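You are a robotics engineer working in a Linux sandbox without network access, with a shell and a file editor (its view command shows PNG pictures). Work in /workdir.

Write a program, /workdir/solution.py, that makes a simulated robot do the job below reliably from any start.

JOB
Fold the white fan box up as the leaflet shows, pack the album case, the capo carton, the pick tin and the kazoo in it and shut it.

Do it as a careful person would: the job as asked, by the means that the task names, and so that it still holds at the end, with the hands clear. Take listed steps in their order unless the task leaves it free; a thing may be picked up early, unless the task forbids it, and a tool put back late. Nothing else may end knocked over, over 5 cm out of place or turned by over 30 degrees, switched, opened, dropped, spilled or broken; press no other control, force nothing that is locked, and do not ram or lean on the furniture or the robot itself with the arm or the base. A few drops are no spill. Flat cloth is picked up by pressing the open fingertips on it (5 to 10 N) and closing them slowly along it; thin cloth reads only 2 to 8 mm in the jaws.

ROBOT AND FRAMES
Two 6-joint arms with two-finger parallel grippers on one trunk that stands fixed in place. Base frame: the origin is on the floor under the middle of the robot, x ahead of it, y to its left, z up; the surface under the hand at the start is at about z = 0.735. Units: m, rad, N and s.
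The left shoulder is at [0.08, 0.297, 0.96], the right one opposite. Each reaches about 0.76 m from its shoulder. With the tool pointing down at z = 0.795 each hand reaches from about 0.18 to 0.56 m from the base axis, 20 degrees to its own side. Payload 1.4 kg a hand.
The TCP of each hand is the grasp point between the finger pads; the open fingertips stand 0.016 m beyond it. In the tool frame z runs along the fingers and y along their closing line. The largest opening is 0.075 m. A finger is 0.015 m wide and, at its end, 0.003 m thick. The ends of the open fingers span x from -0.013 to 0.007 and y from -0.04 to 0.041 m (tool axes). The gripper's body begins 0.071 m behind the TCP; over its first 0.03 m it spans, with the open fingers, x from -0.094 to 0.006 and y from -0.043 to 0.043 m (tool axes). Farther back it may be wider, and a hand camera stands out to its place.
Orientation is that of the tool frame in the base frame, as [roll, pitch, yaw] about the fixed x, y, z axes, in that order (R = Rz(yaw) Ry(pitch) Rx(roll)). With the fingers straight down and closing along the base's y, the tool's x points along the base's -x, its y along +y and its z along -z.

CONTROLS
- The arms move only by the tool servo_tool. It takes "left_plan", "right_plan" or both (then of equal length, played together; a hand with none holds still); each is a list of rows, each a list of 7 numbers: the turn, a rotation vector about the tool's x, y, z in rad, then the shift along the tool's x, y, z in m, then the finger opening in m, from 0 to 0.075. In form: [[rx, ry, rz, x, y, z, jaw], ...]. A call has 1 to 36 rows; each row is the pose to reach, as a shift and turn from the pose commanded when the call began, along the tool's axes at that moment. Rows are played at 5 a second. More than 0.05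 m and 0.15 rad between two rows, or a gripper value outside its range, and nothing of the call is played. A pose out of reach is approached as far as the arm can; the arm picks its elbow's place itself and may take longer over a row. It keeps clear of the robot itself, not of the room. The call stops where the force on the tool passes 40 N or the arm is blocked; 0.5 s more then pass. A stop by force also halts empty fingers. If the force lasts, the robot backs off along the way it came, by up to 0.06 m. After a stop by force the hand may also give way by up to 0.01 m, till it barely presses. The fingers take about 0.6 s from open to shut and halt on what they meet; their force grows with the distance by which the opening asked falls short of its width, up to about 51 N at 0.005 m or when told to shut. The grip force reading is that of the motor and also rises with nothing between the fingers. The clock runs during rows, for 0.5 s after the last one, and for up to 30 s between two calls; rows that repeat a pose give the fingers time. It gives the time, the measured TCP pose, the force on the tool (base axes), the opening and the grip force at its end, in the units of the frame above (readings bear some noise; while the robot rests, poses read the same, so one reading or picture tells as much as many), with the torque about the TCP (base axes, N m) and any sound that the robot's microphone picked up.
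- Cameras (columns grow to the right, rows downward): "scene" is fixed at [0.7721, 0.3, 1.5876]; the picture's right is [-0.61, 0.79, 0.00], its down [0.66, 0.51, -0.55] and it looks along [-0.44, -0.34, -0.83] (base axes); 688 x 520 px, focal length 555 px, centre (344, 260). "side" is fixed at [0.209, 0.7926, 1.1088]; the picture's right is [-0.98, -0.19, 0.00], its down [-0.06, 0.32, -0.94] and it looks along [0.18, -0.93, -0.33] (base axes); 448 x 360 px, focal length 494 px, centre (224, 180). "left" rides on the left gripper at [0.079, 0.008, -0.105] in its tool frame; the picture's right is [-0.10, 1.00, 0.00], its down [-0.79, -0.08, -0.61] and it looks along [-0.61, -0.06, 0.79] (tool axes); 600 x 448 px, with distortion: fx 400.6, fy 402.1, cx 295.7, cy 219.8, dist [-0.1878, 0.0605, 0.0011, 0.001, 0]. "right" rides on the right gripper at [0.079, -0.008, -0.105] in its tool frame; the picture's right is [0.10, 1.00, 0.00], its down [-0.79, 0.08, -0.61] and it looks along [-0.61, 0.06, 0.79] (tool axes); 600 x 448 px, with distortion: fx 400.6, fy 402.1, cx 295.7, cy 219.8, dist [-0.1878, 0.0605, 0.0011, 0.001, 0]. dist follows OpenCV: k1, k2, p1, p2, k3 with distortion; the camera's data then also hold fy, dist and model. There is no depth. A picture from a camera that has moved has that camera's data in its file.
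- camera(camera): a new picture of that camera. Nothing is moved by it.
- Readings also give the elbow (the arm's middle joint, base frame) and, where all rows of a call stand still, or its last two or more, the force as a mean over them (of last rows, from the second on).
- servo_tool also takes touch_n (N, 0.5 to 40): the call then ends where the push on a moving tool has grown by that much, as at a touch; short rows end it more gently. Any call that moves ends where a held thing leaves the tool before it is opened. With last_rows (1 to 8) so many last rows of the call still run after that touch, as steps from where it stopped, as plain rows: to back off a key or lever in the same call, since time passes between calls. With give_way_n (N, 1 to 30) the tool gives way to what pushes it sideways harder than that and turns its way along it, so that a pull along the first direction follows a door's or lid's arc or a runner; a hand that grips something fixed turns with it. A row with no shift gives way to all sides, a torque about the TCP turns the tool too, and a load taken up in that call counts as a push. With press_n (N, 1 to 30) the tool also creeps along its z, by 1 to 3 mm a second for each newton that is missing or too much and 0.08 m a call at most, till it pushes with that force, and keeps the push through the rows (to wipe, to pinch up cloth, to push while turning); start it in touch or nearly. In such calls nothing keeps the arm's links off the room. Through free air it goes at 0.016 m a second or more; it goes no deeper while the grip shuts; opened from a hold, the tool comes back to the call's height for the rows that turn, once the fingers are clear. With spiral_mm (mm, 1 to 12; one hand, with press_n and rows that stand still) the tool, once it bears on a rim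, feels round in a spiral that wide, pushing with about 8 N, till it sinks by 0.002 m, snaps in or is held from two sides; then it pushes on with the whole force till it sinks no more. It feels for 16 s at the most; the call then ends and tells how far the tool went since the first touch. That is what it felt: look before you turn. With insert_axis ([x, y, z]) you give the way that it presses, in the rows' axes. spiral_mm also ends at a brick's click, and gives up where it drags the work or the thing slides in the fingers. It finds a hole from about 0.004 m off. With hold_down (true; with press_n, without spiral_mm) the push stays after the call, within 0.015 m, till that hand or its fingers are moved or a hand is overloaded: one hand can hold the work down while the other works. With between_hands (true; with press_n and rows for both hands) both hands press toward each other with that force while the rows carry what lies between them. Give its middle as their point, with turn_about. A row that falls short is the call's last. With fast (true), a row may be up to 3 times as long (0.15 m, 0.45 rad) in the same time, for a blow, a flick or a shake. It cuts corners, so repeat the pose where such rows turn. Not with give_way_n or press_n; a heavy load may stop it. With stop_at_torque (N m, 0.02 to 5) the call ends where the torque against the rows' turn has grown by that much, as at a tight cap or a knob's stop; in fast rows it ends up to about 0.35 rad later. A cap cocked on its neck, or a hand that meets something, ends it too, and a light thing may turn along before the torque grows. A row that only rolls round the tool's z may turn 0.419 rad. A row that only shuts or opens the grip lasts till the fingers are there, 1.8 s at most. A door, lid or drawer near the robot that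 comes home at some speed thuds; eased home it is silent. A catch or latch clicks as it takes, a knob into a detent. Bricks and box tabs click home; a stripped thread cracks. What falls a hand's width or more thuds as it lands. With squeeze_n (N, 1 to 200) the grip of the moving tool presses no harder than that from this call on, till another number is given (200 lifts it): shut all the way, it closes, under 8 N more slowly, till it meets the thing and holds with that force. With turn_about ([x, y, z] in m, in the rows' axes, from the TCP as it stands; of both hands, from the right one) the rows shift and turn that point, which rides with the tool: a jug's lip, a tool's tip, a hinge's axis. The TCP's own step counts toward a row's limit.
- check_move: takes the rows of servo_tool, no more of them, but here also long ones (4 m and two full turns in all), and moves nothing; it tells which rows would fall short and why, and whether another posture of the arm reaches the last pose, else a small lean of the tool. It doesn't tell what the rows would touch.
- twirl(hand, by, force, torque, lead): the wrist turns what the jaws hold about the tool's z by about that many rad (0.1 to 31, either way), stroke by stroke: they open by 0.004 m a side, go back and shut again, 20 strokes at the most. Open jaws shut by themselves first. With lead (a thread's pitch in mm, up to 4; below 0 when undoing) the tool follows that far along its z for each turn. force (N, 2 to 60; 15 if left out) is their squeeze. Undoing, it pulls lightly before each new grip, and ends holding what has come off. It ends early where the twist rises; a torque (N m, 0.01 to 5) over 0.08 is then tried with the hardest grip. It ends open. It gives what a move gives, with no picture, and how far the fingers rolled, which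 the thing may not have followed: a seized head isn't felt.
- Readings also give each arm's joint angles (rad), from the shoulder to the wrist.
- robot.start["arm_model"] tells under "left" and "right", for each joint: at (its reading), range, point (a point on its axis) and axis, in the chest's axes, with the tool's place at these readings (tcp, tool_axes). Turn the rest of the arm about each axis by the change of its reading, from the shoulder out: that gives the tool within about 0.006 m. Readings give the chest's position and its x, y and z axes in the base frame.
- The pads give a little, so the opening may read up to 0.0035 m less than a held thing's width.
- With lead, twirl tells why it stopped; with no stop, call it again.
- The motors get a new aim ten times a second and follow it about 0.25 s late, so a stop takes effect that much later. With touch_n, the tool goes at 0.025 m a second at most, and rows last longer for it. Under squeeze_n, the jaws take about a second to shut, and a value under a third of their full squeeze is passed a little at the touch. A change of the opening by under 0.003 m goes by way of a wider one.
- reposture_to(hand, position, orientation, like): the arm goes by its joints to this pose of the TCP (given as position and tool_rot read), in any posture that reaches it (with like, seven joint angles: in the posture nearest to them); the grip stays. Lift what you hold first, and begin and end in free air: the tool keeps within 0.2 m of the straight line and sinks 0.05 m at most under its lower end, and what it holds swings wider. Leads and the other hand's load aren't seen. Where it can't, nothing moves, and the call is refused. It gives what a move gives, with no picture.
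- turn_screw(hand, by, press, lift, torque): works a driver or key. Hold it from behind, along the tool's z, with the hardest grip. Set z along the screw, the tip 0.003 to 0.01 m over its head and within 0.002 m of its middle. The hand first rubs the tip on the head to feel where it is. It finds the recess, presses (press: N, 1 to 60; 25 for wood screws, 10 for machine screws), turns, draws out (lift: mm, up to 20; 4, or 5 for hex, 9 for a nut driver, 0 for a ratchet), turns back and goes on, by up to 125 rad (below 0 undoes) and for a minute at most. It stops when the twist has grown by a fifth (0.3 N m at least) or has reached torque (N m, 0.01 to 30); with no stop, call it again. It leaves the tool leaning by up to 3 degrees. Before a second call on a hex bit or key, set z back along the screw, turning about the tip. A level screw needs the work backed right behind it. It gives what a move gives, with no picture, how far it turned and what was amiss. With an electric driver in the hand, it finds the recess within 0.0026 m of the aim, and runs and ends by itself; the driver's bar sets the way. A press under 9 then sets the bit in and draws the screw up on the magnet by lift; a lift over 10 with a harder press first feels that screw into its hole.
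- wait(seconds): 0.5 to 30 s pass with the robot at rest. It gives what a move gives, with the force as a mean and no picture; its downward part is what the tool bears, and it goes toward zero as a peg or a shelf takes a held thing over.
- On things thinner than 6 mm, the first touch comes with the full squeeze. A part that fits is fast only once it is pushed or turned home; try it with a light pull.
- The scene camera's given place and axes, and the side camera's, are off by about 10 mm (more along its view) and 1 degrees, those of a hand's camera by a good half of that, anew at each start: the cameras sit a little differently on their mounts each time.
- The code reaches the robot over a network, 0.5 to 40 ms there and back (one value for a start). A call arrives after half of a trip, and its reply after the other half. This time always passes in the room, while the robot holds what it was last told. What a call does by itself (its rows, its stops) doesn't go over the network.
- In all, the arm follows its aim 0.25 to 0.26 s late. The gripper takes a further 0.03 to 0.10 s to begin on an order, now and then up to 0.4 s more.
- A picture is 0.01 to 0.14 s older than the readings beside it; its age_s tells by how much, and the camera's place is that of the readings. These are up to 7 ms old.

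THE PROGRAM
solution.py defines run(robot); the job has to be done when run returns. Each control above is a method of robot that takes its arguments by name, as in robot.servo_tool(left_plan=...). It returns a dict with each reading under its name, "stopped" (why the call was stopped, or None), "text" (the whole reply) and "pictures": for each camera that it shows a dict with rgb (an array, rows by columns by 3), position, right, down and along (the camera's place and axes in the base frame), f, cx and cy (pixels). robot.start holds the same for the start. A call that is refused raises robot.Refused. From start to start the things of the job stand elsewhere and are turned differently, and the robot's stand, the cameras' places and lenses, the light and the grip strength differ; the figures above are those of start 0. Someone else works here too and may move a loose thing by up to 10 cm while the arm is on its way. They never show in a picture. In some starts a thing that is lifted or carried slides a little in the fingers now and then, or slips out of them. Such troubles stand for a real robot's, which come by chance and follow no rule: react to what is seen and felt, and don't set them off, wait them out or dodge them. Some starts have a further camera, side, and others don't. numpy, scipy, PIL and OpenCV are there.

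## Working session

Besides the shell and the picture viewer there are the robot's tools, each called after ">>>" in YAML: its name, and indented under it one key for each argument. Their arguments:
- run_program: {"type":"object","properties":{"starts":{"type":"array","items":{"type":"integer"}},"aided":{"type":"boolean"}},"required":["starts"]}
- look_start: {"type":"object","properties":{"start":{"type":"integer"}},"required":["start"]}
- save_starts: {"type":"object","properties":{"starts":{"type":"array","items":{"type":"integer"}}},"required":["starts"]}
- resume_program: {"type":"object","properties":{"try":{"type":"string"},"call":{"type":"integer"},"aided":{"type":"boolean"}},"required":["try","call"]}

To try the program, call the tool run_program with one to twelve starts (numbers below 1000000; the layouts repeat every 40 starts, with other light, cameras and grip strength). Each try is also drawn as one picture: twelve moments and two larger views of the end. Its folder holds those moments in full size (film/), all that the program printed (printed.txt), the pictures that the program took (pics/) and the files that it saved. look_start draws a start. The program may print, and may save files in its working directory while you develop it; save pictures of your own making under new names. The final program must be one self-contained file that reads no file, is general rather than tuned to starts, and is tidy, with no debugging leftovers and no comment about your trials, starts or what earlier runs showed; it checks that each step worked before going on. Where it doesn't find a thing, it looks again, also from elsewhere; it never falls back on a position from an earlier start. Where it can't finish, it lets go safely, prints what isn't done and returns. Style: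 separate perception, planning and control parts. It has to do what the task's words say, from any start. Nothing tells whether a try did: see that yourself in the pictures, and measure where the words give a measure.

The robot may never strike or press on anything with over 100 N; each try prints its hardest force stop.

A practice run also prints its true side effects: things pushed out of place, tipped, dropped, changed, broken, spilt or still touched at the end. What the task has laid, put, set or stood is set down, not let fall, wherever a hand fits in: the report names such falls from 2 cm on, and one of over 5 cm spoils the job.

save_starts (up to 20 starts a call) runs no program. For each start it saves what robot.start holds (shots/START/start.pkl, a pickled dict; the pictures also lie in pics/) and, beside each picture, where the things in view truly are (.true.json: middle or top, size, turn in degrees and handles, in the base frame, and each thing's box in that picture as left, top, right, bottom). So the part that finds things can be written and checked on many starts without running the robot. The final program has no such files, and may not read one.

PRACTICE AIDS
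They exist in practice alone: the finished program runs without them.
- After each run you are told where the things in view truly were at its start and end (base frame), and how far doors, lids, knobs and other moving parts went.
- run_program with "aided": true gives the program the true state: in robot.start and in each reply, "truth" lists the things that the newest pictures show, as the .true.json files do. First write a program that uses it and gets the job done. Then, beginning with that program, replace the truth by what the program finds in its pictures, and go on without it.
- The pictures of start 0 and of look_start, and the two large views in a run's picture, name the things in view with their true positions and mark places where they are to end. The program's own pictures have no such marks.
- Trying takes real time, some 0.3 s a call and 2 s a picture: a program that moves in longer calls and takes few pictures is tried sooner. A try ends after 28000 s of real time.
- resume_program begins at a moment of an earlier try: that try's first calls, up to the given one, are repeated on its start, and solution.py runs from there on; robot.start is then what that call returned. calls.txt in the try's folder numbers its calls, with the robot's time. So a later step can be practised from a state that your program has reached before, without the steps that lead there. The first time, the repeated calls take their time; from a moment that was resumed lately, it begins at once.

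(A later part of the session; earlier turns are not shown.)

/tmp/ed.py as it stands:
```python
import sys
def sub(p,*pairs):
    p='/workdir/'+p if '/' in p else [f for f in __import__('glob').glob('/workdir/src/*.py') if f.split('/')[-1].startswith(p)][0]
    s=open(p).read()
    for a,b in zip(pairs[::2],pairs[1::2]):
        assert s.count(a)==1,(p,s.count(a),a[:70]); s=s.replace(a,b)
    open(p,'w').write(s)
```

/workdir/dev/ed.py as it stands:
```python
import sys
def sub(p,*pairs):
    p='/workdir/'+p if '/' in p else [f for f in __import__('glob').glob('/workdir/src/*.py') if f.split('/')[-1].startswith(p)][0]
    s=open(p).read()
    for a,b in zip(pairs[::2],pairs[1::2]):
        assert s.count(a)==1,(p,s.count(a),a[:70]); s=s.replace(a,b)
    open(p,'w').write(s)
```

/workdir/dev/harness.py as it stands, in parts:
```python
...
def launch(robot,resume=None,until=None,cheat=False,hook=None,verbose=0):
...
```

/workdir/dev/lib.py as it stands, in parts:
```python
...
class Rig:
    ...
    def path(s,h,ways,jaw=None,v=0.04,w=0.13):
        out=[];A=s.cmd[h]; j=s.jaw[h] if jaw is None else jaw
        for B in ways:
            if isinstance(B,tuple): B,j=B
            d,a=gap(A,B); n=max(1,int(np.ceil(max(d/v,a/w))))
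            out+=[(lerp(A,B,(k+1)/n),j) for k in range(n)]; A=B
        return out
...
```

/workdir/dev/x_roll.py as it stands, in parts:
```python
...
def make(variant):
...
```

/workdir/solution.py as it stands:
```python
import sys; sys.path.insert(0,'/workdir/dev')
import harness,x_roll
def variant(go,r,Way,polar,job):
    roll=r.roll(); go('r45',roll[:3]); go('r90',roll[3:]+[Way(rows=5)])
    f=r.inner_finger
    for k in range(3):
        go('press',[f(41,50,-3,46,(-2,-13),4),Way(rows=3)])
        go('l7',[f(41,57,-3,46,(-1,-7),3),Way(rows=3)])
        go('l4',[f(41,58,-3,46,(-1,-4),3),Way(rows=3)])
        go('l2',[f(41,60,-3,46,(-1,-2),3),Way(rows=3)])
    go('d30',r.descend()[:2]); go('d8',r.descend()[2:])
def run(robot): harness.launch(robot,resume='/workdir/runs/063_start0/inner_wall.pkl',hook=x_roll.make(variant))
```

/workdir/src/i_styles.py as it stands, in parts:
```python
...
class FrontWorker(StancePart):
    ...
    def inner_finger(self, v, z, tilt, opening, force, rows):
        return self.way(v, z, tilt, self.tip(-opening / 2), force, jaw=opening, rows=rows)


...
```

```bash
cd /workdir; cat src/b_*.py src/g_*.py; cat runs/065_start0/trace.txt; cat dev/lc.py
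```

```text
from a_geometry import *
# ======================================================================================================================
# Model of the arms
# ======================================================================================================================

HANDS = ("left", "right")
SIDE = {"left": 1.0, "right": -1.0}
OTHER = {"left": "right", "right": "left"}
ARM_BASE = {hand: np.array([60.0, 300.0 * SIDE[hand], 960.0]) for hand in HANDS}
SHOULDER, UPPER_ARM, FOREARM, FOREARM_OFFSET, WRIST = 20.0, 264.0, 245.0, 60.0, 73.7
TOOL_OFFSET = np.array([44.0, 0.0, 166.8])
JOINT_LOW = np.array([-2.583, -1.536, 0.035, -1.536, 0.035, -2.059])
JOINT_HIGH = np.array([3.019, 2.059, 3.054, 1.536, 3.107, 2.059])
WIDEST = 75.0
TIP_Z = 16.0
FINGER_SECTIONS = np.array([(16, -8, 3), (-11, -27, 7.6), (-37, -48, 19), (-55, -85, 24)])   # z, least x, thickness

BORNE_MASSES = np.triu(np.ones((6, 6)))[:, 1:] * [1.3, 0.9, 0.45, 0.4, 0.55]  # kg of each link that each joint bears
JOINT_FLEX = np.radians([0.02, 0.02, 0.14, 0.14, 0.14, 0.14]) / 1000      # rad for each N mm that the readings miss
JOINT_GIVE = JOINT_FLEX + 1e-3 / np.array([80, 80, 80, 12, 12, 10])       # rad for each N mm in all

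# Blocks that hold the arm's bodies: link, lower corner, upper corner.
ARM_BLOCKS = (
    ("tool", (-94, -50, -100), (6, 50, -71)), ("tool", (-78, -34, -145), (-10, 34, -100)),
    ("tool", (70, -22, -130), (100, 22, -100)), ("roll", (-30, -30, -30), (30, 30, 30)),
    ("wrist", (-75, -30, 40), (-30, 30, 105)), ("wrist", (-30, -35, -30), (30, 35, 40)),
    ("forearm", (-90, -33, 0), (-30, 33, 245)), ("upper arm", (-35, -40, -30), (35, 40, 300)))
MOUNTING_PLATE = ((-120, -456, 793), (175, 456, 858))
LEFT_TURRET = ((0, 238, 858), (100, 362, 1075))


class Posture:
    """An arm at given joint angles, or at each of an array of them: its links, its joints' places and their axes."""

    def __init__(self, hand, joints):
        self.hand, self.joints = hand, joints
        side = SIDE[hand]
        turret = poses_about(2, -side * joints[..., 0], ARM_BASE[hand])
        upper_arm = turret @ poses_about(1, joints[..., 1], SHOULDER * X)
        forearm = upper_arm @ poses_about(1, joints[..., 2], UPPER_ARM * Z)
        wrist = forearm @ poses_about(1, joints[..., 3], FOREARM * Z - FOREARM_OFFSET * X)
        roll = wrist @ poses_about(0, -side * (joints[..., 4] - np.pi / 2), WRIST * Z)
        self.tool = roll @ poses_about(2, -side * joints[..., 5]) @ pose(position=TOOL_OFFSET)
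        self.links = {"upper arm": upper_arm, "forearm": forearm, "wrist": wrist, "roll": roll, "tool": self.tool}
        chain = ((turret, 2, -side), (upper_arm, 1, 1), (forearm, 1, 1), (wrist, 1, 1), (roll, 0, -side), (roll, 2, -side))
        self.places = np.stack([frame[..., :3, 3] for frame, _, _ in chain], -2)
        self.axes = np.stack([sign * frame[..., :3, axis] for frame, axis, sign in chain], -2)

    def tool_motions(self):
        """Speed and spin of the TCP, a row for each joint."""
        return np.concatenate([np.cross(self.axes, self.tool[..., None, :3, 3] - self.places), self.axes], -1)

    def torques(self, wrench):
        """What the joints bear when the tool pushes with this force and moment about the TCP."""
        return (self.tool_motions() @ wrench[..., None])[..., 0]

    def weight_torques(self):
        """The torque of the arm's own weight on each joint, in N m."""
        places = self.places
        hand = places[..., 4:5, :] + self.tool[..., None, :3, 2] * [[20], [80]]
        centres = np.concatenate([(places[..., 1:4, :] + places[..., 2:5, :]) / 2, hand], -2)
        levers = BORNE_MASSES @ centres - BORNE_MASSES.sum(1)[:, None] * places
        return 9.81e-3 * (self.axes[..., 1] * levers[..., 0] - self.axes[..., 0] * levers[..., 1])

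    def friction_band(self):
        """How far each joint stays behind its command."""
        return np.radians([0.26, 0.17, 0.55, 0.35, 0.42, 0.46] + np.abs(self.weight_torques()) * [0, 0.08, 0, 0, 0, 0])


def joints_for(hand, tool):
    """Joint angles for a tool pose, or for an array of them. Beyond the arm's reach the elbow passes its limit."""
    side, axes = SIDE[hand], tool[..., :3, :3]
    centre = tool[..., :3, 3] - axes @ TOOL_OFFSET - ARM_BASE[hand]
    heading = np.arctan2(centre[..., 1], centre[..., 0])
    axes = poses_about(2, -heading)[..., :3, :3] @ axes
    pitch = np.arctan2(axes[..., 0, 2], axes[..., 2, 2]) % (2 * np.pi)
    swing = np.arcsin(np.clip(axes[..., 1, 2], -1, 1))
    roll = np.arctan2(axes[..., 1, 0], axes[..., 1, 1])
    out = np.hypot(centre[..., 0], centre[..., 1]) - SHOULDER - WRIST * np.sin(pitch)
    up = centre[..., 2] - WRIST * np.cos(pitch)
    forearm = np.hypot(FOREARM, FOREARM_OFFSET)
    cosine = (out ** 2 + up ** 2 - UPPER_ARM ** 2 - forearm ** 2) / (2 * UPPER_ARM * forearm)
    bend = np.arccos(np.clip(cosine, -1, 1))
    lift = np.arctan2(out, up) - np.arctan2(forearm * np.sin(bend), UPPER_ARM + forearm * np.cos(bend))
    elbow = bend + np.arctan2(FOREARM_OFFSET, FOREARM) - np.maximum(0, cosine - 1)
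    return np.stack([-side * heading, lift, elbow, pitch - lift - elbow, np.pi / 2 + side * swing, -side * roll], -1)


def reach_margin(joints):
    """About how many mm the tool can go on before a joint comes to its limit or the arm is stretched."""
    bend = joints[..., 2] - np.arctan2(FOREARM_OFFSET, FOREARM)
    limits = np.minimum(joints - JOINT_LOW, JOINT_HIGH - joints).min(-1)
    return np.minimum(200 * (limits - 0.03), np.where(bend > 0, 64 * bend ** 2, 129 * bend) - 4)


def finger_points(opening, sign, heights=FINGER_SECTIONS[:, 0]):
    """Corners of one finger, a blade that widens from its tip, in the tool frame."""
    backs, thicknesses = (np.interp(-heights, -FINGER_SECTIONS[:, 0], FINGER_SECTIONS[:, k]) for k in (1, 2))
    return np.array([(x, sign * (opening / 2 + y), z) for z, back, thickness in zip(heights, backs, thicknesses)
                     for x in (6, back) for y in (0, thickness)], float)


def hand_blocks(opening):
    """Blocks that hold a gripper from the roots of its fingers on, in the tool frame."""
    roots = ((-94, -opening / 2 - 27, -90), (-22, opening / 2 + 27, -54))
    return [roots] + [(low, high) for link, low, high in ARM_BLOCKS if link == "tool"]


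def block_points(low, high, spacing):
    """Points on the edges of a block."""
    points = grid(*(np.linspace(a, b, 2 + int((b - a) / spacing)) for a, b in zip(low, high)))
    return points[(np.isclose(points, low) | np.isclose(points, high)).sum(1) > 1]


BLOCK_POINTS = [block_points(low, high, 40) for _, low, high in ARM_BLOCKS]


def arm_distance(first, second):
    """The gap between two arms, for a pair of postures or for each of an array of pairs."""
    gaps = []
    for one, other in ((first, second), (second, first)):
        cloud = np.concatenate([apply(one.links[block[0]], points) for block, points in zip(ARM_BLOCKS, BLOCK_POINTS)], -2)
        gaps += [block_distance(within(other.links[link], cloud), low, high).min(-1) for link, low, high in ARM_BLOCKS]
    return np.min(gaps, 0)


HAND_CLOUD = np.vstack([*BLOCK_POINTS[:3], grid([-4], (-40, 40), (TIP_Z, -30))])


def body_distance(tools):
    """The gap from a hand to the plate that the arms stand on and to their turrets."""
    points = apply(tools, HAND_CLOUD)
    points[..., 1] = np.abs(points[..., 1])
    return np.minimum(block_distance(points, *MOUNTING_PLATE), block_distance(points, *LEFT_TURRET)).min(-1)
from f_room import *
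# ======================================================================================================================
# Perception: keeping track of the box
# ======================================================================================================================

GOOD_FIT = 0.37


class Tracker:
    """Holds what is believed about the box, the arms and the cameras, and corrects it by pictures."""

    def __init__(self):
        self.belief = first_belief()
        self.random = np.random.default_rng(0)
        self.last_joints = {hand: np.zeros(6) for hand in HANDS}

    @property
    def box(self):
        return box_frame(self.belief)

    @property
    def folds(self):
        return fold_angles(self.belief)

    def expect(self, folds):
        """Takes note of angles and their spreads, by name, that folds should have now."""
        for name, (angle, spread) in folds.items():
            self.belief.reset(name, angle, spread)

    def unsettle(self, shift=3.0, turn_by=1.0, folds=1.0):
        """Takes note that the box was touched."""
        self.belief.loosen("box", [shift, shift, turn_by])
        for name, angle in self.folds.items():
            if abs(angle) > 5:
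                self.belief.loosen(name, folds)

    def note_posture(self, view):
        if view.camera in HANDS:
            joints = view.joints[view.camera]
            kept = np.exp(-(length(joints - self.last_joints[view.camera]) / 0.7) ** 2)
            self.belief.fade(view.camera + " slack", min(kept, 0.95), SLACK)
            self.last_joints[view.camera] = joints

    def fit_box(self, prior, view):
        """The belief after one picture, the log odds that the picture supports it, and the share of matched edges."""
        free = free_pixels(prior, view)

        def model(belief):
            edges = unmasked(box_edges(view, camera_pose(belief, view), box_frame(belief), fold_angles(belief)), view, free)
            return edges, box_slopes(belief, view, edges)

        belief, edges, matched = fit_edges(view, prior, prior, model, free, self.random)
        odds = 2 * edges.weights @ (matched - np.where(edges.kinds == ANY_STEP, 0.2, 0.35))
        surprise = length(np.linalg.solve(prior.root(), belief.mean - prior.mean)) ** 2 / 2
        return belief, odds - surprise, edges.weights @ matched / (edges.weights.sum() + 3)

    def correct(self, views, doubts=()):
        """Corrects the belief by pictures of one moment. Doubts are other states of the folds that may be the case.

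        Returns whether a picture showed the box where it was expected.
        """
        for view in views:
            self.note_posture(view)
        results = []
        for doubt in ({}, *doubts):
            belief, total, found = self.belief.copy(), -2.0 * bool(doubt), False
            for name, (angle, spread) in doubt.items():
                belief.reset(name, angle, spread)
            for view in views:
                fitted, odds, share = self.fit_box(belief, view)
                if share > GOOD_FIT and odds > 0:
                    belief, total, found = fitted, total + odds, True
            results.append((found, total, belief))
        found, _, belief = max(results, key=lambda result: result[:2])
        if found:
            self.belief = belief
        return found

    def search(self, view, middle, spans, doubts=()):
        """Looks for the box within spans in x, y and yaw around a place."""
        before = self.belief.copy()
        place, contrast = search_box(self.belief, view, middle, spans)
        self.belief.reset("box", place, [12, 12, 3])
        if contrast > 0.2 and self.correct([view], doubts):
            return True
        self.belief = before
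        return False

    def fit_fingers(self, view):
        """Corrects the mount of a hand's camera by the outlines of the open fingers."""
        belief, edges, matched = fit_edges(view, self.belief, self.belief, lambda state: finger_edges(state, view),
                                           None, self.random)
        if edges.weights @ matched > GOOD_FIT * edges.weights.sum():
            self.belief = belief
inner wall @152 t422
 [155] l+r box [ 417 -142    5] e[-2.4  3.2  0.9] FW=46/45 FS=69/69 ffe=78/78 fbe=83/84 NS=75/77 nfe=84/81 nbe=82/83
   Roller-l(f-1 l18) WallHolder-r(f-1 l33)
 [158] l box [ 419 -141    5] e[-1.9  2.7  1.3] NS=90/92 nfe=84/88
up A [13. 76. 92.] w30.0 F [0. 2. 0.] FW=88 WT=9 IW=4 FS=69 ffe=89 NS=92 nfe=90
r45 A [11. 46. 78.] w30.0 F [-1.  5.  4.] FW=90 WT=40 IW=13 FS=70 ffe=104 NS=92 nfe=90
r90 A [11. 38. 64.] w30.0 F [-0.  2. 13.] FW=90 WT=64 IW=10 FS=78 ffe=114 NS=92 nfe=90
press A [11. 24. 58.] w45.6 F [-2.  1. 13.] FW=90 WT=71 IW=14 FS=83 ffe=116 NS=92 nfe=90
l7 A [13. 26. 60.] w46.2 F [ 3. -3.  4.] FW=90 WT=71 IW=13 FS=83 ffe=116 NS=92 nfe=90
l4 A [13. 27. 62.] w46.2 F [ 0. -1.  2.] FW=89 WT=72 IW=12 FS=82 ffe=114 NS=92 nfe=90
l2 A [12. 29. 64.] w46.2 F [ 1. -1.  1.] FW=87 WT=72 IW=10 FS=82 ffe=110 NS=92 nfe=90
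press A [11. 24. 57.] w46.2 F [ 0. -3. 16.] FW=89 WT=74 IW=12 FS=84 ffe=114 NS=92 nfe=90
l7 A [12. 27. 59.] w46.2 F [ 1. -0.  3.] FW=89 WT=74 IW=11 FS=84 ffe=113 NS=92 nfe=90
l4 A [12. 30. 62.] w46.2 F [-0.  0.  1.] FW=86 WT=75 IW=11 FS=83 ffe=107 NS=92 nfe=90
l2 A [12. 32. 66.] w46.2 F [-1. -0.  1.] FW=86 WT=73 IW=8 FS=82 ffe=103 NS=92 nfe=90
press A [11. 26. 57.] w46.2 F [ 1. -2. 17.] FW=88 WT=79 IW=8 FS=86 ffe=107 NS=92 nfe=90
l7 A [12. 30. 58.] w46.2 F [-0. -1.  4.] FW=86 WT=80 IW=9 FS=86 ffe=105 NS=92 nfe=90
l4 A [11. 32. 61.] w46.2 F [-1.  2.  1.] FW=84 WT=80 IW=9 FS=85 ffe=101 NS=92 nfe=90
l2 A [12. 34. 64.] w45.9 F [ 0. -1.  2.] FW=83 WT=78 IW=8 FS=84 ffe=98 NS=92 nfe=90
d30 A [12. 28. 52.] w45.9 F [-3. -1. 18.] FW=86 WT=82 IW=10 FS=87 ffe=103 NS=92 nfe=90
d8 A [10. 30. 46.] w45.9 F [-4. -0. 27.] FW=86 WT=83 IW=10 FS=87 ffe=103 NS=92 nfe=90
end @ 176
"""lc.py run from to : calls with truth; fingertip (reading-corrected, no flex) in the true box frame"""
import sys,pickle; sys.path[:0]=['/workdir/src','/workdir/dev']
from m_job import *
from harness import SH
np.set_printoptions(precision=0,suppress=True,linewidth=220)
L=pickle.load(open(f'/workdir/runs/{sys.argv[1]}/log.pkl','rb')); last={}; lp={}
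for c in L['calls']:
    tb,tf=c['truth']; r=c['r']; ch={n:a for n,a in tf.items() if abs(a-last.get(n,0))>1.5}; last.update(ch)
    if not int(sys.argv[2])<=c['n']<=int(sys.argv[3]) or c['name']=='camera': continue
    b=first_belief(); b.mean[:]=c['belief']; s=''
    for h in HANDS:
        t=true_posture(b,h,joints_for(h,tool_reading(r,h))).tool; tip=apply(inverse(c['box'])@t,TIP_Z*Z); aim=apply(inverse(c['box'])@c['aim'][h],TIP_Z*Z)
        k=(tuple(aim.round()),round(r[h+'_width'],3),tuple((tip/3).round()))
        if k!=lp.get(h): s+=f" {h[0].upper()} tip{tip} aim{aim} F{np.array(r[h+'_contact_force'])@c['box'][:3,:3]} w{r[h+'_width']*1e3:.1f} g{r[h+'_grip_force']:.0f}"
        lp[h]=k
    print(c['n'],''.join(c['at']),'t%.0f'%r['time'],s,'|',tb,'e',(place_of(c['box'])-tb).round(1) if tb is not None else '',' '.join(f'{SH[n]}={a:.0f}' for n,a in ch.items()),r.get('stopped') or '')
```

```bash
cd /workdir; ls runs | tail -40; ls runs/042_start0; cat runs/042_start0/printed.txt | cut -c1-250 | head -40; cat runs/042_start0/solution.py 2>/dev/null | head -80
```

```text
033_start0
034_start0
035_start0
036_start0
037_start0
038_start0
039_start0
040_start0
041_start0
042_start0
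043_start0
044_start0
045_start0
046_start0
047_start0
048_start0
049_start0
050_start0
051_start0
052_start0
053_start0
054_start0
055_start0
056_start0
057_start0
058_start0
059_start12
059_start19
059_start2
059_start8
060_start0
061_start0
062_start0
063_start0
063_start1
063_start2
064_start0
064_start1
064_start2
065_start0
calls.txt
film
film.png
level.pkl
log.pkl
pics
pinched.pkl
printed.txt
solution.py
box 414,-133 y-4 t0 | FW=46 IW=8 LBE=84 LFE=84 LS=78 RBE=82 RFE=85 RS=86 WT=9
  up: w=2.7 A[ 16.4 147.7  81.8] B[ 16.3 149.9  80.2] f=[-0.2  1.9 -0.7] box 414,-133 y-4 t0 | RFE=88 RS=91
  90: w=30.0 A[11.9 83.5 86.6] B[ 12.2 108.6  70.2] f=[-0.7  2.6  2.3] box 414,-133 y-5 t0 | FW=88 IW=5 LFE=89 RFE=90 WT=6
  roll45: w=29.7 A[ 9.3 57.1 76.6] B[ 9.3 83.9 63.8] f=[0.5 6.3 4.9] box 415,-134 y-5 t0 | FW=91 IW=17 LFE=98 RFE=107 WT=36
  roll75: w=30.0 A[ 9.6 50.4 66.9] B[ 9.6 78.9 57.5] f=[-1.3  5.6 11.2] box 415,-134 y-5 t0 | LFE=104 LS=82 RFE=109 WT=60
  roll90: w=30.0 A[10.3 50.3 64.5] B[10.5 79.4 56.9] f=[-3.5  4.8 16.3] box 415,-134 y-5 t0 | WT=63
  w: w=30.0 A[10.2 50.2 64.5] B[10.4 79.2 57. ] f=[-1.6  3.6 15.8] box 415,-134 y-5 t0 | IW=16 LS=83 RFE=107 WT=65
MARK level call 114
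  down: w=46.2 A[-4.2 40.9  6.5] B[-3.9 87.1  6.7] f=[-0.7 -0.4 19. ] box 414,-134 y-5 t0 | FW=88 IW=41 LFE=90 LS=90 RFE=90 WT=97
  shut: w=13.2 A[-3.  70.5  7.4] B[-3.  83.7  7.2] f=[-0.2  0.7 10.4] box 415,-134 y-5 t0 | FW=90 IW=105 LS=88 WT=70
  full: w=8.4 A[-3.  75.3  8.1] B[-3.1 83.7  8. ] f=[ 0.  -1.5  9.9] box 415,-134 y-5 t0 | IW=110
  w: w=8.4 A[-3.1 75.4  8.1] B[-3.1 83.8  8. ] f=[ 0.4 -1.5  9.2] box 415,-133 y-5 t0 | 
  w: w=8.4 A[-2.9 75.6  8.1] B[-2.9 84.   8. ] f=[ 0.3 -1.3  9.2] box 415,-133 y-5 t0 | 
MARK pinched call 119
  pump: w=8.4 A[-1.5 74.9  8. ] B[-1.4 83.3  8. ] f=[ 2.  -2.8 11.2] box 415,-134 y-5 t0 | IW=107 WT=73
  pump: w=8.4 A[-1.2 75.4  7.9] B[-1.2 83.8  7.9] f=[-2.  -0.2 10.8] box 415,-133 y-5 t0 | 
box 415,-133 y-5 t0 | 
import sys; sys.path.insert(0,'/workdir/dev')
from prim import *
@guarded
def run(robot,G):
    g=Rig2(robot,'/workdir/runs/038_start0/scooped.pkl'); G.append(g); g.cam('scene'); B=g.box()
    c=Chain(g,B,-18,10); print(g.angles())
    H=B@T(np.eye(3),[-.0915,0,.0012]); E=g.true('right')
    g.move(right=[dict(M=H@T(rv(Y*np.radians(5)),[0,0,0])@inv(H)@E,F=[0,0,-10],n=3)]); K=inv(g.true('right'))@B; track=lambda:flat(g.true('right')@K); c.st('up')
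    w=.046; a=c.pa(w); z=c.pa(.0095)
    c.go([dict(M=c.M(106,85,32,c.pa(.01)),F=c.F(-2.3,.6),at=a,jaw=.01,n=3),dict(M=c.M(84,84,32,a),F=c.F(-3,0),at=a,jaw=.03,n=4)]); c.st('90')
    def arc(ps,r,lam,f,dr,j):
        p=np.radians(ps); return dict(M=c.M(80-r*np.sin(p),57+r*np.cos(p),lam,c.pa(j)),F=c.F(-f*np.cos(p)-dr*np.sin(p),-f*np.sin(p)+dr*np.cos(p)),at=c.pa(j),n=2,jaw=j)
    for ps in ([(15,27,30,8,0,.03),(30,27,28,9,0,.03),(45,27,25,10,1,.03)],[(60,27,22,11,2,.03),(75,27,18,12,3,.03)],[(90,27,14,13,3,.03)]):
        c.B=track(); c.go([arc(*p) for p in ps]); c.st('roll%d'%ps[-1][0])
    g.wait(3); c.st('w'); g.mark('level')
    c.go([dict(M=c.M(41,52,3,a),F=c.F(-3,-11),at=a,jaw=w,n=4),dict(M=c.M(41,30,0,a),F=c.F(1,-12),at=a,n=4),dict(M=c.M(41,8,0,a),F=c.F(1,-14),at=a,n=4)]); c.st('down')
    c.go([dict(M=c.M(73,8,0,z),F=[0,0,-10],at=z,jaw=0,n=14)],squeeze_n=30); c.st('shut')
    c.go([dict(F=[0,0,-10],at=z,n=6)],squeeze_n=200); c.st('full')
    for k in range(2): g.wait(4); c.st('w')
    g.mark('pinched')
    for k in range(2):
        c.go([dict(jaw=.016,n=3,F=[0,0,-3],at=z),dict(jaw=0,n=4,F=[0,0,-12],at=z)]); c.st('pump')
    g.cam('scene','left'); print(g.angles())
```

```bash
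cd /workdir; ls runs/065_start0 runs/065_start0/film runs/065_start0/pics | head -60; ls dev
```

```text
runs/065_start0:
calls.txt
film
film.png
inner_wall.pkl
log.pkl
pics
printed.txt
solution.py
src
trace.txt

runs/065_start0/film:
00_0s.png
01_21s.png
02_46s.png
03_65s.png
04_87s.png
05_118s.png
06_186s.png
07_238s.png
08_285s.png
09_339s.png
10_425s.png
11_463s.png

runs/065_start0/pics:
186_right.json
186_right.png
189_left.json
189_left.png
190_right.json
190_right.png
193_left.json
193_left.png
194_scene.json
194_scene.png
__pycache__
coll.py
dry.py
dry2.py
dry_all.txt
ed.py
fit0.pkl
fit0.py
fit1.py
harness.py
kin.py
layouts.py
lc.py
lib.py
model.py
mont.py
over.py
plot.py
prim.py
probe.py
rl.py
rooms.pkl
t_arm.py
t_cal.py
t_fing.py
t_fing2.py
t_geo.py
t_plan.py
t_probe.py
t_room.py
t_track.py
topv.py
v
vis.py
x_roll.py
```

```bash
cd /workdir; cat > solution.py <<'E'
import sys; sys.path.insert(0,'/workdir/dev')
import harness,x_roll
def variant(go,r,Way,polar,job):
    roll=r.roll(); go('r45',roll[:3]); go('r90',roll[3:]+[Way(rows=5)])
    f=r.inner_finger
    go('p',[f(48,54,-3,66,(0,-11),4),Way(rows=3)])
    go('d40',[f(46,40,0,66,(1,-12),4),Way(rows=2)])
    go('d25',[f(44,25,0,66,(1,-12),4),Way(rows=2)])
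    go('d8',[f(44,8,0,66,(1,-12),4),Way(rows=2)])
def run(robot): harness.launch(robot,resume='/workdir/runs/063_start0/inner_wall.pkl',hook=x_roll.make(variant))
E
```

```text
(no output)
```

>>> resume_program:
  try: "063_start0"
  call: 152
  aided: true

```text
start 0: the program ran to its end; ended at 445 s after 14 calls; force stops 0; side effects: fan box is still touched; fan box inner is still touched; fan box right side is still touched; picture: runs/066_start0/film.png
truly, at the start (base frame, m): white fan box middle [0.335, -0.064, 0.736], turned -172.0 degrees; album case middle [0.357, 0.255, 0.754], turned -84.0 degrees; white fan box inside top [0.335, -0.066, 0.738], turned -172.0 degrees; capo carton middle [0.432, 0.265, 0.755], turned -81.0 degrees; pick tin middle [0.279, 0.245, 0.753], turned -87.0 degrees; kazoo middle [0.501, 0.274, 0.756], turned -86.0 degrees; white fan box right side middle [0.218, -0.081, 0.736], turned to 0.0 degrees (shut 90.0, open 0.0); white fan box front wall middle [0.32, 0.043, 0.736], turned to -0.0 degrees (shut 90.0, open 0.0); white fan box right front ear middle [0.203, 0.026, 0.736], turned to -0.0 degrees (shut 90.0, open 0.0); white fan box wall top middle [0.316, 0.073, 0.736], turned to -0.0 degrees (shut 90.0, open 0.0); white fan box inner wall middle [0.312, 0.102, 0.736], turned to 0.0 degrees (shut 90.0, open 0.0); white fan box right back ear middle [0.233, -0.187, 0.736], turned to 0.0 degrees (shut 90.0, open 0.0); white fan box back wall middle [0.35, -0.171, 0.736], turned to -0.0 degrees (shut 90.0, open 0.0); white fan box left side middle [0.452, -0.048, 0.736], turned to 0.0 degrees (shut 90.0, open 0.0); white fan box left front ear middle [0.437, 0.059, 0.736], turned to -0.0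 degrees (shut 90.0, open 0.0); goods board middle [0.39, 0.259, 0.739], turned -82.0 degrees
truly, at the end (base frame, m): white fan box middle [0.42, -0.144, 0.736], turned -176.0 degrees; album case middle [0.357, 0.255, 0.754], turned -84.0 degrees; capo carton middle [0.432, 0.265, 0.755], turned -81.0 degrees; pick tin middle [0.279, 0.245, 0.753], turned -87.0 degrees; kazoo middle [0.501, 0.274, 0.756], turned -86.0 degrees; white fan box front wall middle [0.414, -0.063, 0.763], turned to 90.1 degrees (shut 90.0, open 0.0); white fan box inner wall middle [0.415, -0.075, 0.767], turned to 100.1 degrees (shut 90.0, open 0.0); white fan box wall top middle [0.414, -0.066, 0.791], turned to 66.8 degrees (shut 90.0, open 0.0); white fan box right side middle [0.33, -0.151, 0.763], turned to 91.7 degrees (shut 90.0, open 0.0); white fan box right back ear middle [0.365, -0.231, 0.762], turned to 82.8 degrees (shut 90.0, open 0.0); white fan box left front ear middle [0.478, -0.062, 0.764], turned to 90.9 degrees (shut 90.0, open 0.0); white fan box right front ear middle [0.353, -0.071, 0.762], turned to 89.7 degrees (shut 90.0, open 0.0); white fan box back wall middle [0.429, -0.252, 0.736], turned to 0.1 degrees (shut 90.0, open 0.0); white fan box left side middle [0.513, -0.137, 0.763], turned to 87.8 degrees (shut 90.0, open 0.0); white fan box left back ear middle [0.49, -0.22, 0.764], turned to 84.0 degrees (shut 90.0, open 0.0); white fan box right lid wing middle [0.33, -0.366, 0.737], turned to 0.2 degrees (shut 90.0, open 0.0)
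truly, parts that move: white fan box right side turns from 90 (shut) to 0 (open) degrees: 0 at the start, 0 to 92 on the way, 91.7 at the end; white fan box front wall turns from 90 (shut) to 0 (open) degrees: -0 at the start, -0 to 90.5 on the way, 90.1 at the end; white fan box right front ear turns from 90 (shut) to 0 (open) degrees: -0 at the start, -0 to 90 on the way, 89.7 at the end; white fan box wall top turns from 90 (shut) to 0 (open) degrees: -0 at the start, -0 to 66.8 on the way, 66.8 at the end; white fan box inner wall turns from 90 (shut) to 0 (open) degrees: 0 at the start, 0 to 100.1 on the way, 100.1 at the end; white fan box right back ear turns from 90 (shut) to 0 (open) degrees: 0 at the start, 0 to 82.9 on the way, 82.8 at the end; white fan box back wall turns from 90 (shut) to 0 (open) degrees: -0 at the start, -0 to 0.1 on the way, 0.1 at the end; white fan box left side turns from 90 (shut) to 0 (open) degrees: 0 at the start, 0 to 89.4 on the way, 87.8 at the end
```

```bash
cd /workdir; cat $(ls -d runs/* | tail -1)/trace.txt
```

```text
inner wall @152 t422
 [155] l+r box [ 417 -142    5] e[-2.3  3.1  0.9] FW=46/45 FS=69/69 ffe=78/78 fbe=83/84 NS=75/77 nfe=84/81 nbe=82/83
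   Roller-l(f-1 l18) WallHolder-r(f-1 l33)
 [158] l box [ 418 -141    5] e[-2.4  2.8  1.1] NS=90/92 nfe=84/88
up A [13. 76. 91.] w30.0 F [-3.  4.  0.] FW=88 WT=9 IW=4 FS=69 ffe=89 NS=92 nfe=90
r45 A [11. 47. 77.] w30.0 F [1. 3. 4.] FW=90 WT=41 IW=13 FS=70 ffe=104 NS=92 nfe=90
r90 A [11. 39. 64.] w30.0 F [-2.  2. 13.] FW=90 WT=64 IW=10 FS=78 ffe=114 NS=92 nfe=90
p A [11. 35. 46.] w66.4 F [-1. -1.  6.] FW=90 WT=66 IW=36 FS=89 ffe=111 NS=92 nfe=90
d40 A [ 5. 57.  7.] w66.4 F [-0. -1.  2.] FW=90 WT=67 IW=97 FS=88 ffe=91 NS=92 nfe=90
d25 A [ 2. 58. -0.] w66.2 F [1. 0. 8.] FW=90 WT=67 IW=100 FS=88 ffe=91 NS=92 nfe=90
d8 A [ 3. 57. -1.] w65.9 F [ 1. -1. 14.] FW=90 WT=67 IW=100 FS=88 ffe=91 NS=92 nfe=90
end @ 166
```

```bash
cd /workdir; PYTHONPATH=dev python - <<'E'
from ed import sub
sub('i_','''        return [self.inner_finger(41, z, tilt, 46, force, 4)
                for z, tilt, force in ((52, -3, (-3, -11)), (30, 0, (1, -12)), (8, 0, (1, -14)))]''','''        return [self.inner_finger(46, z, tilt, 66, (0, -press), 5) for z, tilt, press in ((54, -3, 10), (35, 0, 6), (12, 0, 4))]''')
E
cat > solution.py <<'E'
import sys; sys.path.insert(0,'/workdir/dev')
import harness
def run(robot): harness.launch(robot,resume='/workdir/runs/063_start0/inner_wall.pkl')
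E
```

```text
(no output)
```

>>> resume_program:
  try: "063_start0"
  call: 152
  aided: true

```text
start 0: the program ran to its end; ended at 739 s after 162 calls; force stops 0; side effects: none; picture: runs/067_start0/film.png
truly, at the start (base frame, m): white fan box middle [0.335, -0.064, 0.736], turned -172.0 degrees; album case middle [0.357, 0.255, 0.754], turned -84.0 degrees; white fan box inside top [0.335, -0.066, 0.738], turned -172.0 degrees; capo carton middle [0.432, 0.265, 0.755], turned -81.0 degrees; pick tin middle [0.279, 0.245, 0.753], turned -87.0 degrees; kazoo middle [0.501, 0.274, 0.756], turned -86.0 degrees; white fan box right side middle [0.218, -0.081, 0.736], turned to 0.0 degrees (shut 90.0, open 0.0); white fan box front wall middle [0.32, 0.043, 0.736], turned to -0.0 degrees (shut 90.0, open 0.0); white fan box right front ear middle [0.203, 0.026, 0.736], turned to -0.0 degrees (shut 90.0, open 0.0); white fan box wall top middle [0.316, 0.073, 0.736], turned to -0.0 degrees (shut 90.0, open 0.0); white fan box inner wall middle [0.312, 0.102, 0.736], turned to 0.0 degrees (shut 90.0, open 0.0); white fan box right back ear middle [0.233, -0.187, 0.736], turned to 0.0 degrees (shut 90.0, open 0.0); white fan box back wall middle [0.35, -0.171, 0.736], turned to -0.0 degrees (shut 90.0, open 0.0); white fan box left side middle [0.452, -0.048, 0.736], turned to 0.0 degrees (shut 90.0, open 0.0); white fan box left front ear middle [0.437, 0.059, 0.736], turned to -0.0 degrees (shut 90.0, open 0.0); goods board middle [0.39, 0.259, 0.739], turned -82.0 degrees
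truly, at the end (base frame, m): white fan box middle [0.442, 0.002, 0.736], turned -167.0 degrees; album case middle [0.357, 0.255, 0.754], turned -84.0 degrees; white fan box inside top [0.442, 0.0, 0.738], turned -167.0 degrees; capo carton middle [0.432, 0.265, 0.755], turned -81.0 degrees; pick tin middle [0.279, 0.245, 0.753], turned -87.0 degrees; kazoo middle [0.501, 0.274, 0.756], turned -86.0 degrees; white fan box right back ear middle [0.379, -0.121, 0.764], turned to 18.8 degrees (shut 90.0, open 0.0); white fan box inner wall middle [0.422, 0.09, 0.795], turned to 71.2 degrees (shut 90.0, open 0.0); white fan box right side middle [0.347, -0.02, 0.763], turned to 77.5 degrees (shut 90.0, open 0.0); white fan box wall top middle [0.416, 0.113, 0.782], turned to 35.3 degrees (shut 90.0, open 0.0); white fan box right front ear middle [0.356, 0.067, 0.769], turned to 80.9 degrees (shut 90.0, open 0.0); white fan box front wall middle [0.42, 0.097, 0.757], turned to 51.8 degrees (shut 90.0, open 0.0); white fan box back wall middle [0.466, -0.104, 0.737], turned to 0.0 degrees (shut 90.0, open 0.0); white fan box left front ear middle [0.49, 0.099, 0.768], turned to 78.9 degrees (shut 90.0, open 0.0); white fan box left back ear middle [0.526, -0.063, 0.768], turned to 83.1 degrees (shut 90.0, open 0.0); white fan box left side middle [0.536, 0.023, 0.763], turned to 78.5 degrees (shut 90.0, open 0.0)
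truly, parts that move: white fan box right side turns from 90 (shut) to 0 (open) degrees: 0 at the start, 0 to 92.1 on the way, 77.5 at the end; white fan box front wall turns from 90 (shut) to 0 (open) degrees: -0 at the start, -0 to 90.4 on the way, 51.8 at the end; white fan box right front ear turns from 90 (shut) to 0 (open) degrees: -0 at the start, -0 to 90 on the way, 80.9 at the end; white fan box wall top turns from 90 (shut) to 0 (open) degrees: -0 at the start, -0 to 66.2 on the way, 35.3 at the end; white fan box inner wall turns from 90 (shut) to 0 (open) degrees: 0 at the start, 0 to 125.2 on the way, 71.2 at the end; white fan box right back ear turns from 90 (shut) to 0 (open) degrees: 0 at the start, -3 to 82.9 on the way, 18.8 at the end; white fan box back wall turns from 90 (shut) to 0 (open) degrees: -0 at the start, -9.8 to 3.5 on the way, 0 at the end; white fan box left side turns from 90 (shut) to 0 (open) degrees: 0 at the start, 0 to 91.7 on the way, 78.5 at the end
EXC Unfinished("the step with the inner wall didn't succeed") ['step:72', 'insist:232']
```

```bash
cd /workdir; cat $(ls -d runs/* | tail -1)/trace.txt
```

```text
inner wall @152 t422
 [155] l+r box [ 417 -142    5] e[-2.3  3.1  0.9] FW=46/45 FS=69/69 ffe=78/78 fbe=83/84 NS=75/77 nfe=84/81 nbe=82/83
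   Roller-l(f-1 l18) WallHolder-r(f-1 l33)
 [158] l box [ 418 -141    5] e[-2.   2.8  1.4] NS=90/92 nfe=84/88
  [163] ['roll_inner_wall:138'] stopped in row 12 (left hand): the held thing left the tool; the commanded pose is now the measured one
  interrupted: stopped in row 12 (left hand): the held thing left the tool;
 [168] sc+l+r box [ 413 -125    8] e[-3.3  1.3  1.1] T=0/8 FW=54/89 WT=22/56 IW=25/110 BW=0/-4 FS=76/88 ffe=85/90 NS=80/87 nfe=88/90
 [172] l+r LOST box [ 413 -125    8] e[  14.2 -117.2   -5.9] T=0/23 WT=22/43 IW=25/125 BW=0/-32 nbe=82/-3
 [175] sc+l+r LOST box [ 413 -125    8] e[  14.4 -117.8   -5.9] 
 [180] sc box [393 -18  12] e[-3.5  0.7  0.8] WT=20/34 IW=24/72 nfe=88/81 nbe=81/18
 [184] l+r box [393 -18  12] e[-3.9  0.9  0.8] ffe=79/79 nfe=85/81
   Roller-l(f-1 l10) WallHolder-r(f-1 l25)
 [187] l box [396 -14  12] e[-4.1  1.9  1. ] WT=23/34 NS=90/92
 [196] l+r box [398 -12  12] e[-5.   2.4  1. ] FW=57/48 WT=27/36 IW=61/72 NS=77/77
 [200] l+r box [398 -12  12] e[-4.7  2.1  1. ] WT=24/36 IW=64/72
   Roller-l(f-1 l18) WallHolder-r(f-1 l40)
 [203] l LOST box [398 -12  12] e[-8.7  1.1  1. ] NS=90/92
 [205] sc+l box [404 -11  12] e[-2.6  1.6  0.9] FW=52/48 WT=28/36 IW=69/71 nbe=84/18
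  [211] ['roll_inner_wall:140'] left hand out of reach, approached as far as the arm can: row 1 (row 1: the arm can't take that pose from this posture; short by 0.0 m and 0.07 rad)
  interrupted: a pose was out of reach
 [217] sc+l+r box [406 -12  12] e[-3.1  0.9  0.5] FW=59/52 WT=34/36 FS=81/90 ffe=88/79 NS=81/78 nfe=88/81 nbe=90/18
 [221] l+r box [406 -12  13] e[-3.4  1.   0.6] FW=56/52 WT=40/36 IW=65/71
   Roller-l(f-1 l10) WallHolder-r(f-1 l25)
 [224] l box [409 -12  12] e[-2.6  0.3  0.4] NS=90/92
  [230] ['roll_inner_wall:140'] left hand out of reach, approached as far as the arm can: row 1 (row 1: the arm can't take that pose from this posture; short by 0.0 m and 0.07 rad)
  interrupted: a pose was out of reach
 [236] sc+l+r box [414  -8  13] e[-3.6  1.2  0.3] FW=50/52 IW=71/71 NS=80/78
 [240] l+r box [414  -8  13] e[-3.7  1.2  0.3] ffe=79/79 NS=76/78
   Roller-l(f-1 l26) WallHolder-r(f-1 l33)
 [243] l box [419  -4  14] e[-1.3  3.2  0.6] NS=90/92
  [249] ['roll_inner_wall:140'] left hand out of reach, approached as far as the arm can: row 1 (row 1: the arm can't take that pose from this posture; short by 0.0 m and 0.052 rad)
  interrupted: a pose was out of reach
 [255] sc+l+r box [423  -3  14] e[-3.9  1.3  1.2] NS=78/78 nbe=93/19
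 [259] l+r box [423  -2  14] e[-4.2  2.   1.3] nfe=83/81
   Roller-l(f-1 l26) WallHolder-r(f-1 l40)
 [262] l box [424   1  15] e[-4.8  3.3  0.7] IW=67/70 NS=90/92 nfe=83/89
  [268] ['roll_inner_wall:140'] left hand out of reach, approached as far as the arm can: row 1 (row 1: the arm can't take that pose from this posture; short by 0.0 m and 0.052 rad)
  interrupted: a pose was out of reach
 [274] sc+l+r box [427   1  14] e[-4.   2.6  0.4] FW=59/52 WT=35/36 ffe=88/80 NS=79/78 nfe=88/81
 [278] l+r box [427   1  14] e[-4.1  2.6  0.4] FW=57/52 ffe=80/80
   Roller-l(f-1 l10) WallHolder-r(f-1 l25)
 [281] l box [427   4  14] e[-3.9  4.1  0.5] FS=79/90 NS=90/92
  [287] ['roll_inner_wall:140'] left hand out of reach, approached as far as the arm can: row 1 (row 1: the arm can't take that pose from this posture; short by 0.0 m and 0.052 rad)
  interrupted: a pose was out of reach
 [293] sc+l+r box [430   3  14] e[-3.5  2.8  1.2] FW=61/51 WT=31/36 ffe=88/80 NS=80/78
 [297] l+r box [429   3  14] e[-3.7  2.8  1.2] ffe=79/80 NS=76/78 nfe=85/81
   Roller-l(f-1 l34) WallHolder-r(f-1 l33)
 [300] l LOST box [429   3  14] e[-3.7  1.8  1.2] NS=90/92
 [302] sc+l box [429   4  14] e[-3.5  2.5  1.2] FW=51/51 IW=74/70
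  [308] ['roll_inner_wall:140'] left hand out of reach, approached as far as the arm can: row 1 (row 1: the arm can't take that pose from this posture; short by 0.0 m and 0.087 rad)
  interrupted: a pose was out of reach
 [314] sc+l+r box [438   4  14] e[-4.3  2.1  0.6] ffe=87/79 NS=80/78 nfe=88/81
EXC Unfinished("the step with the inner wall didn't succeed") ['step:72', 'insist:232']
end @ 314
```

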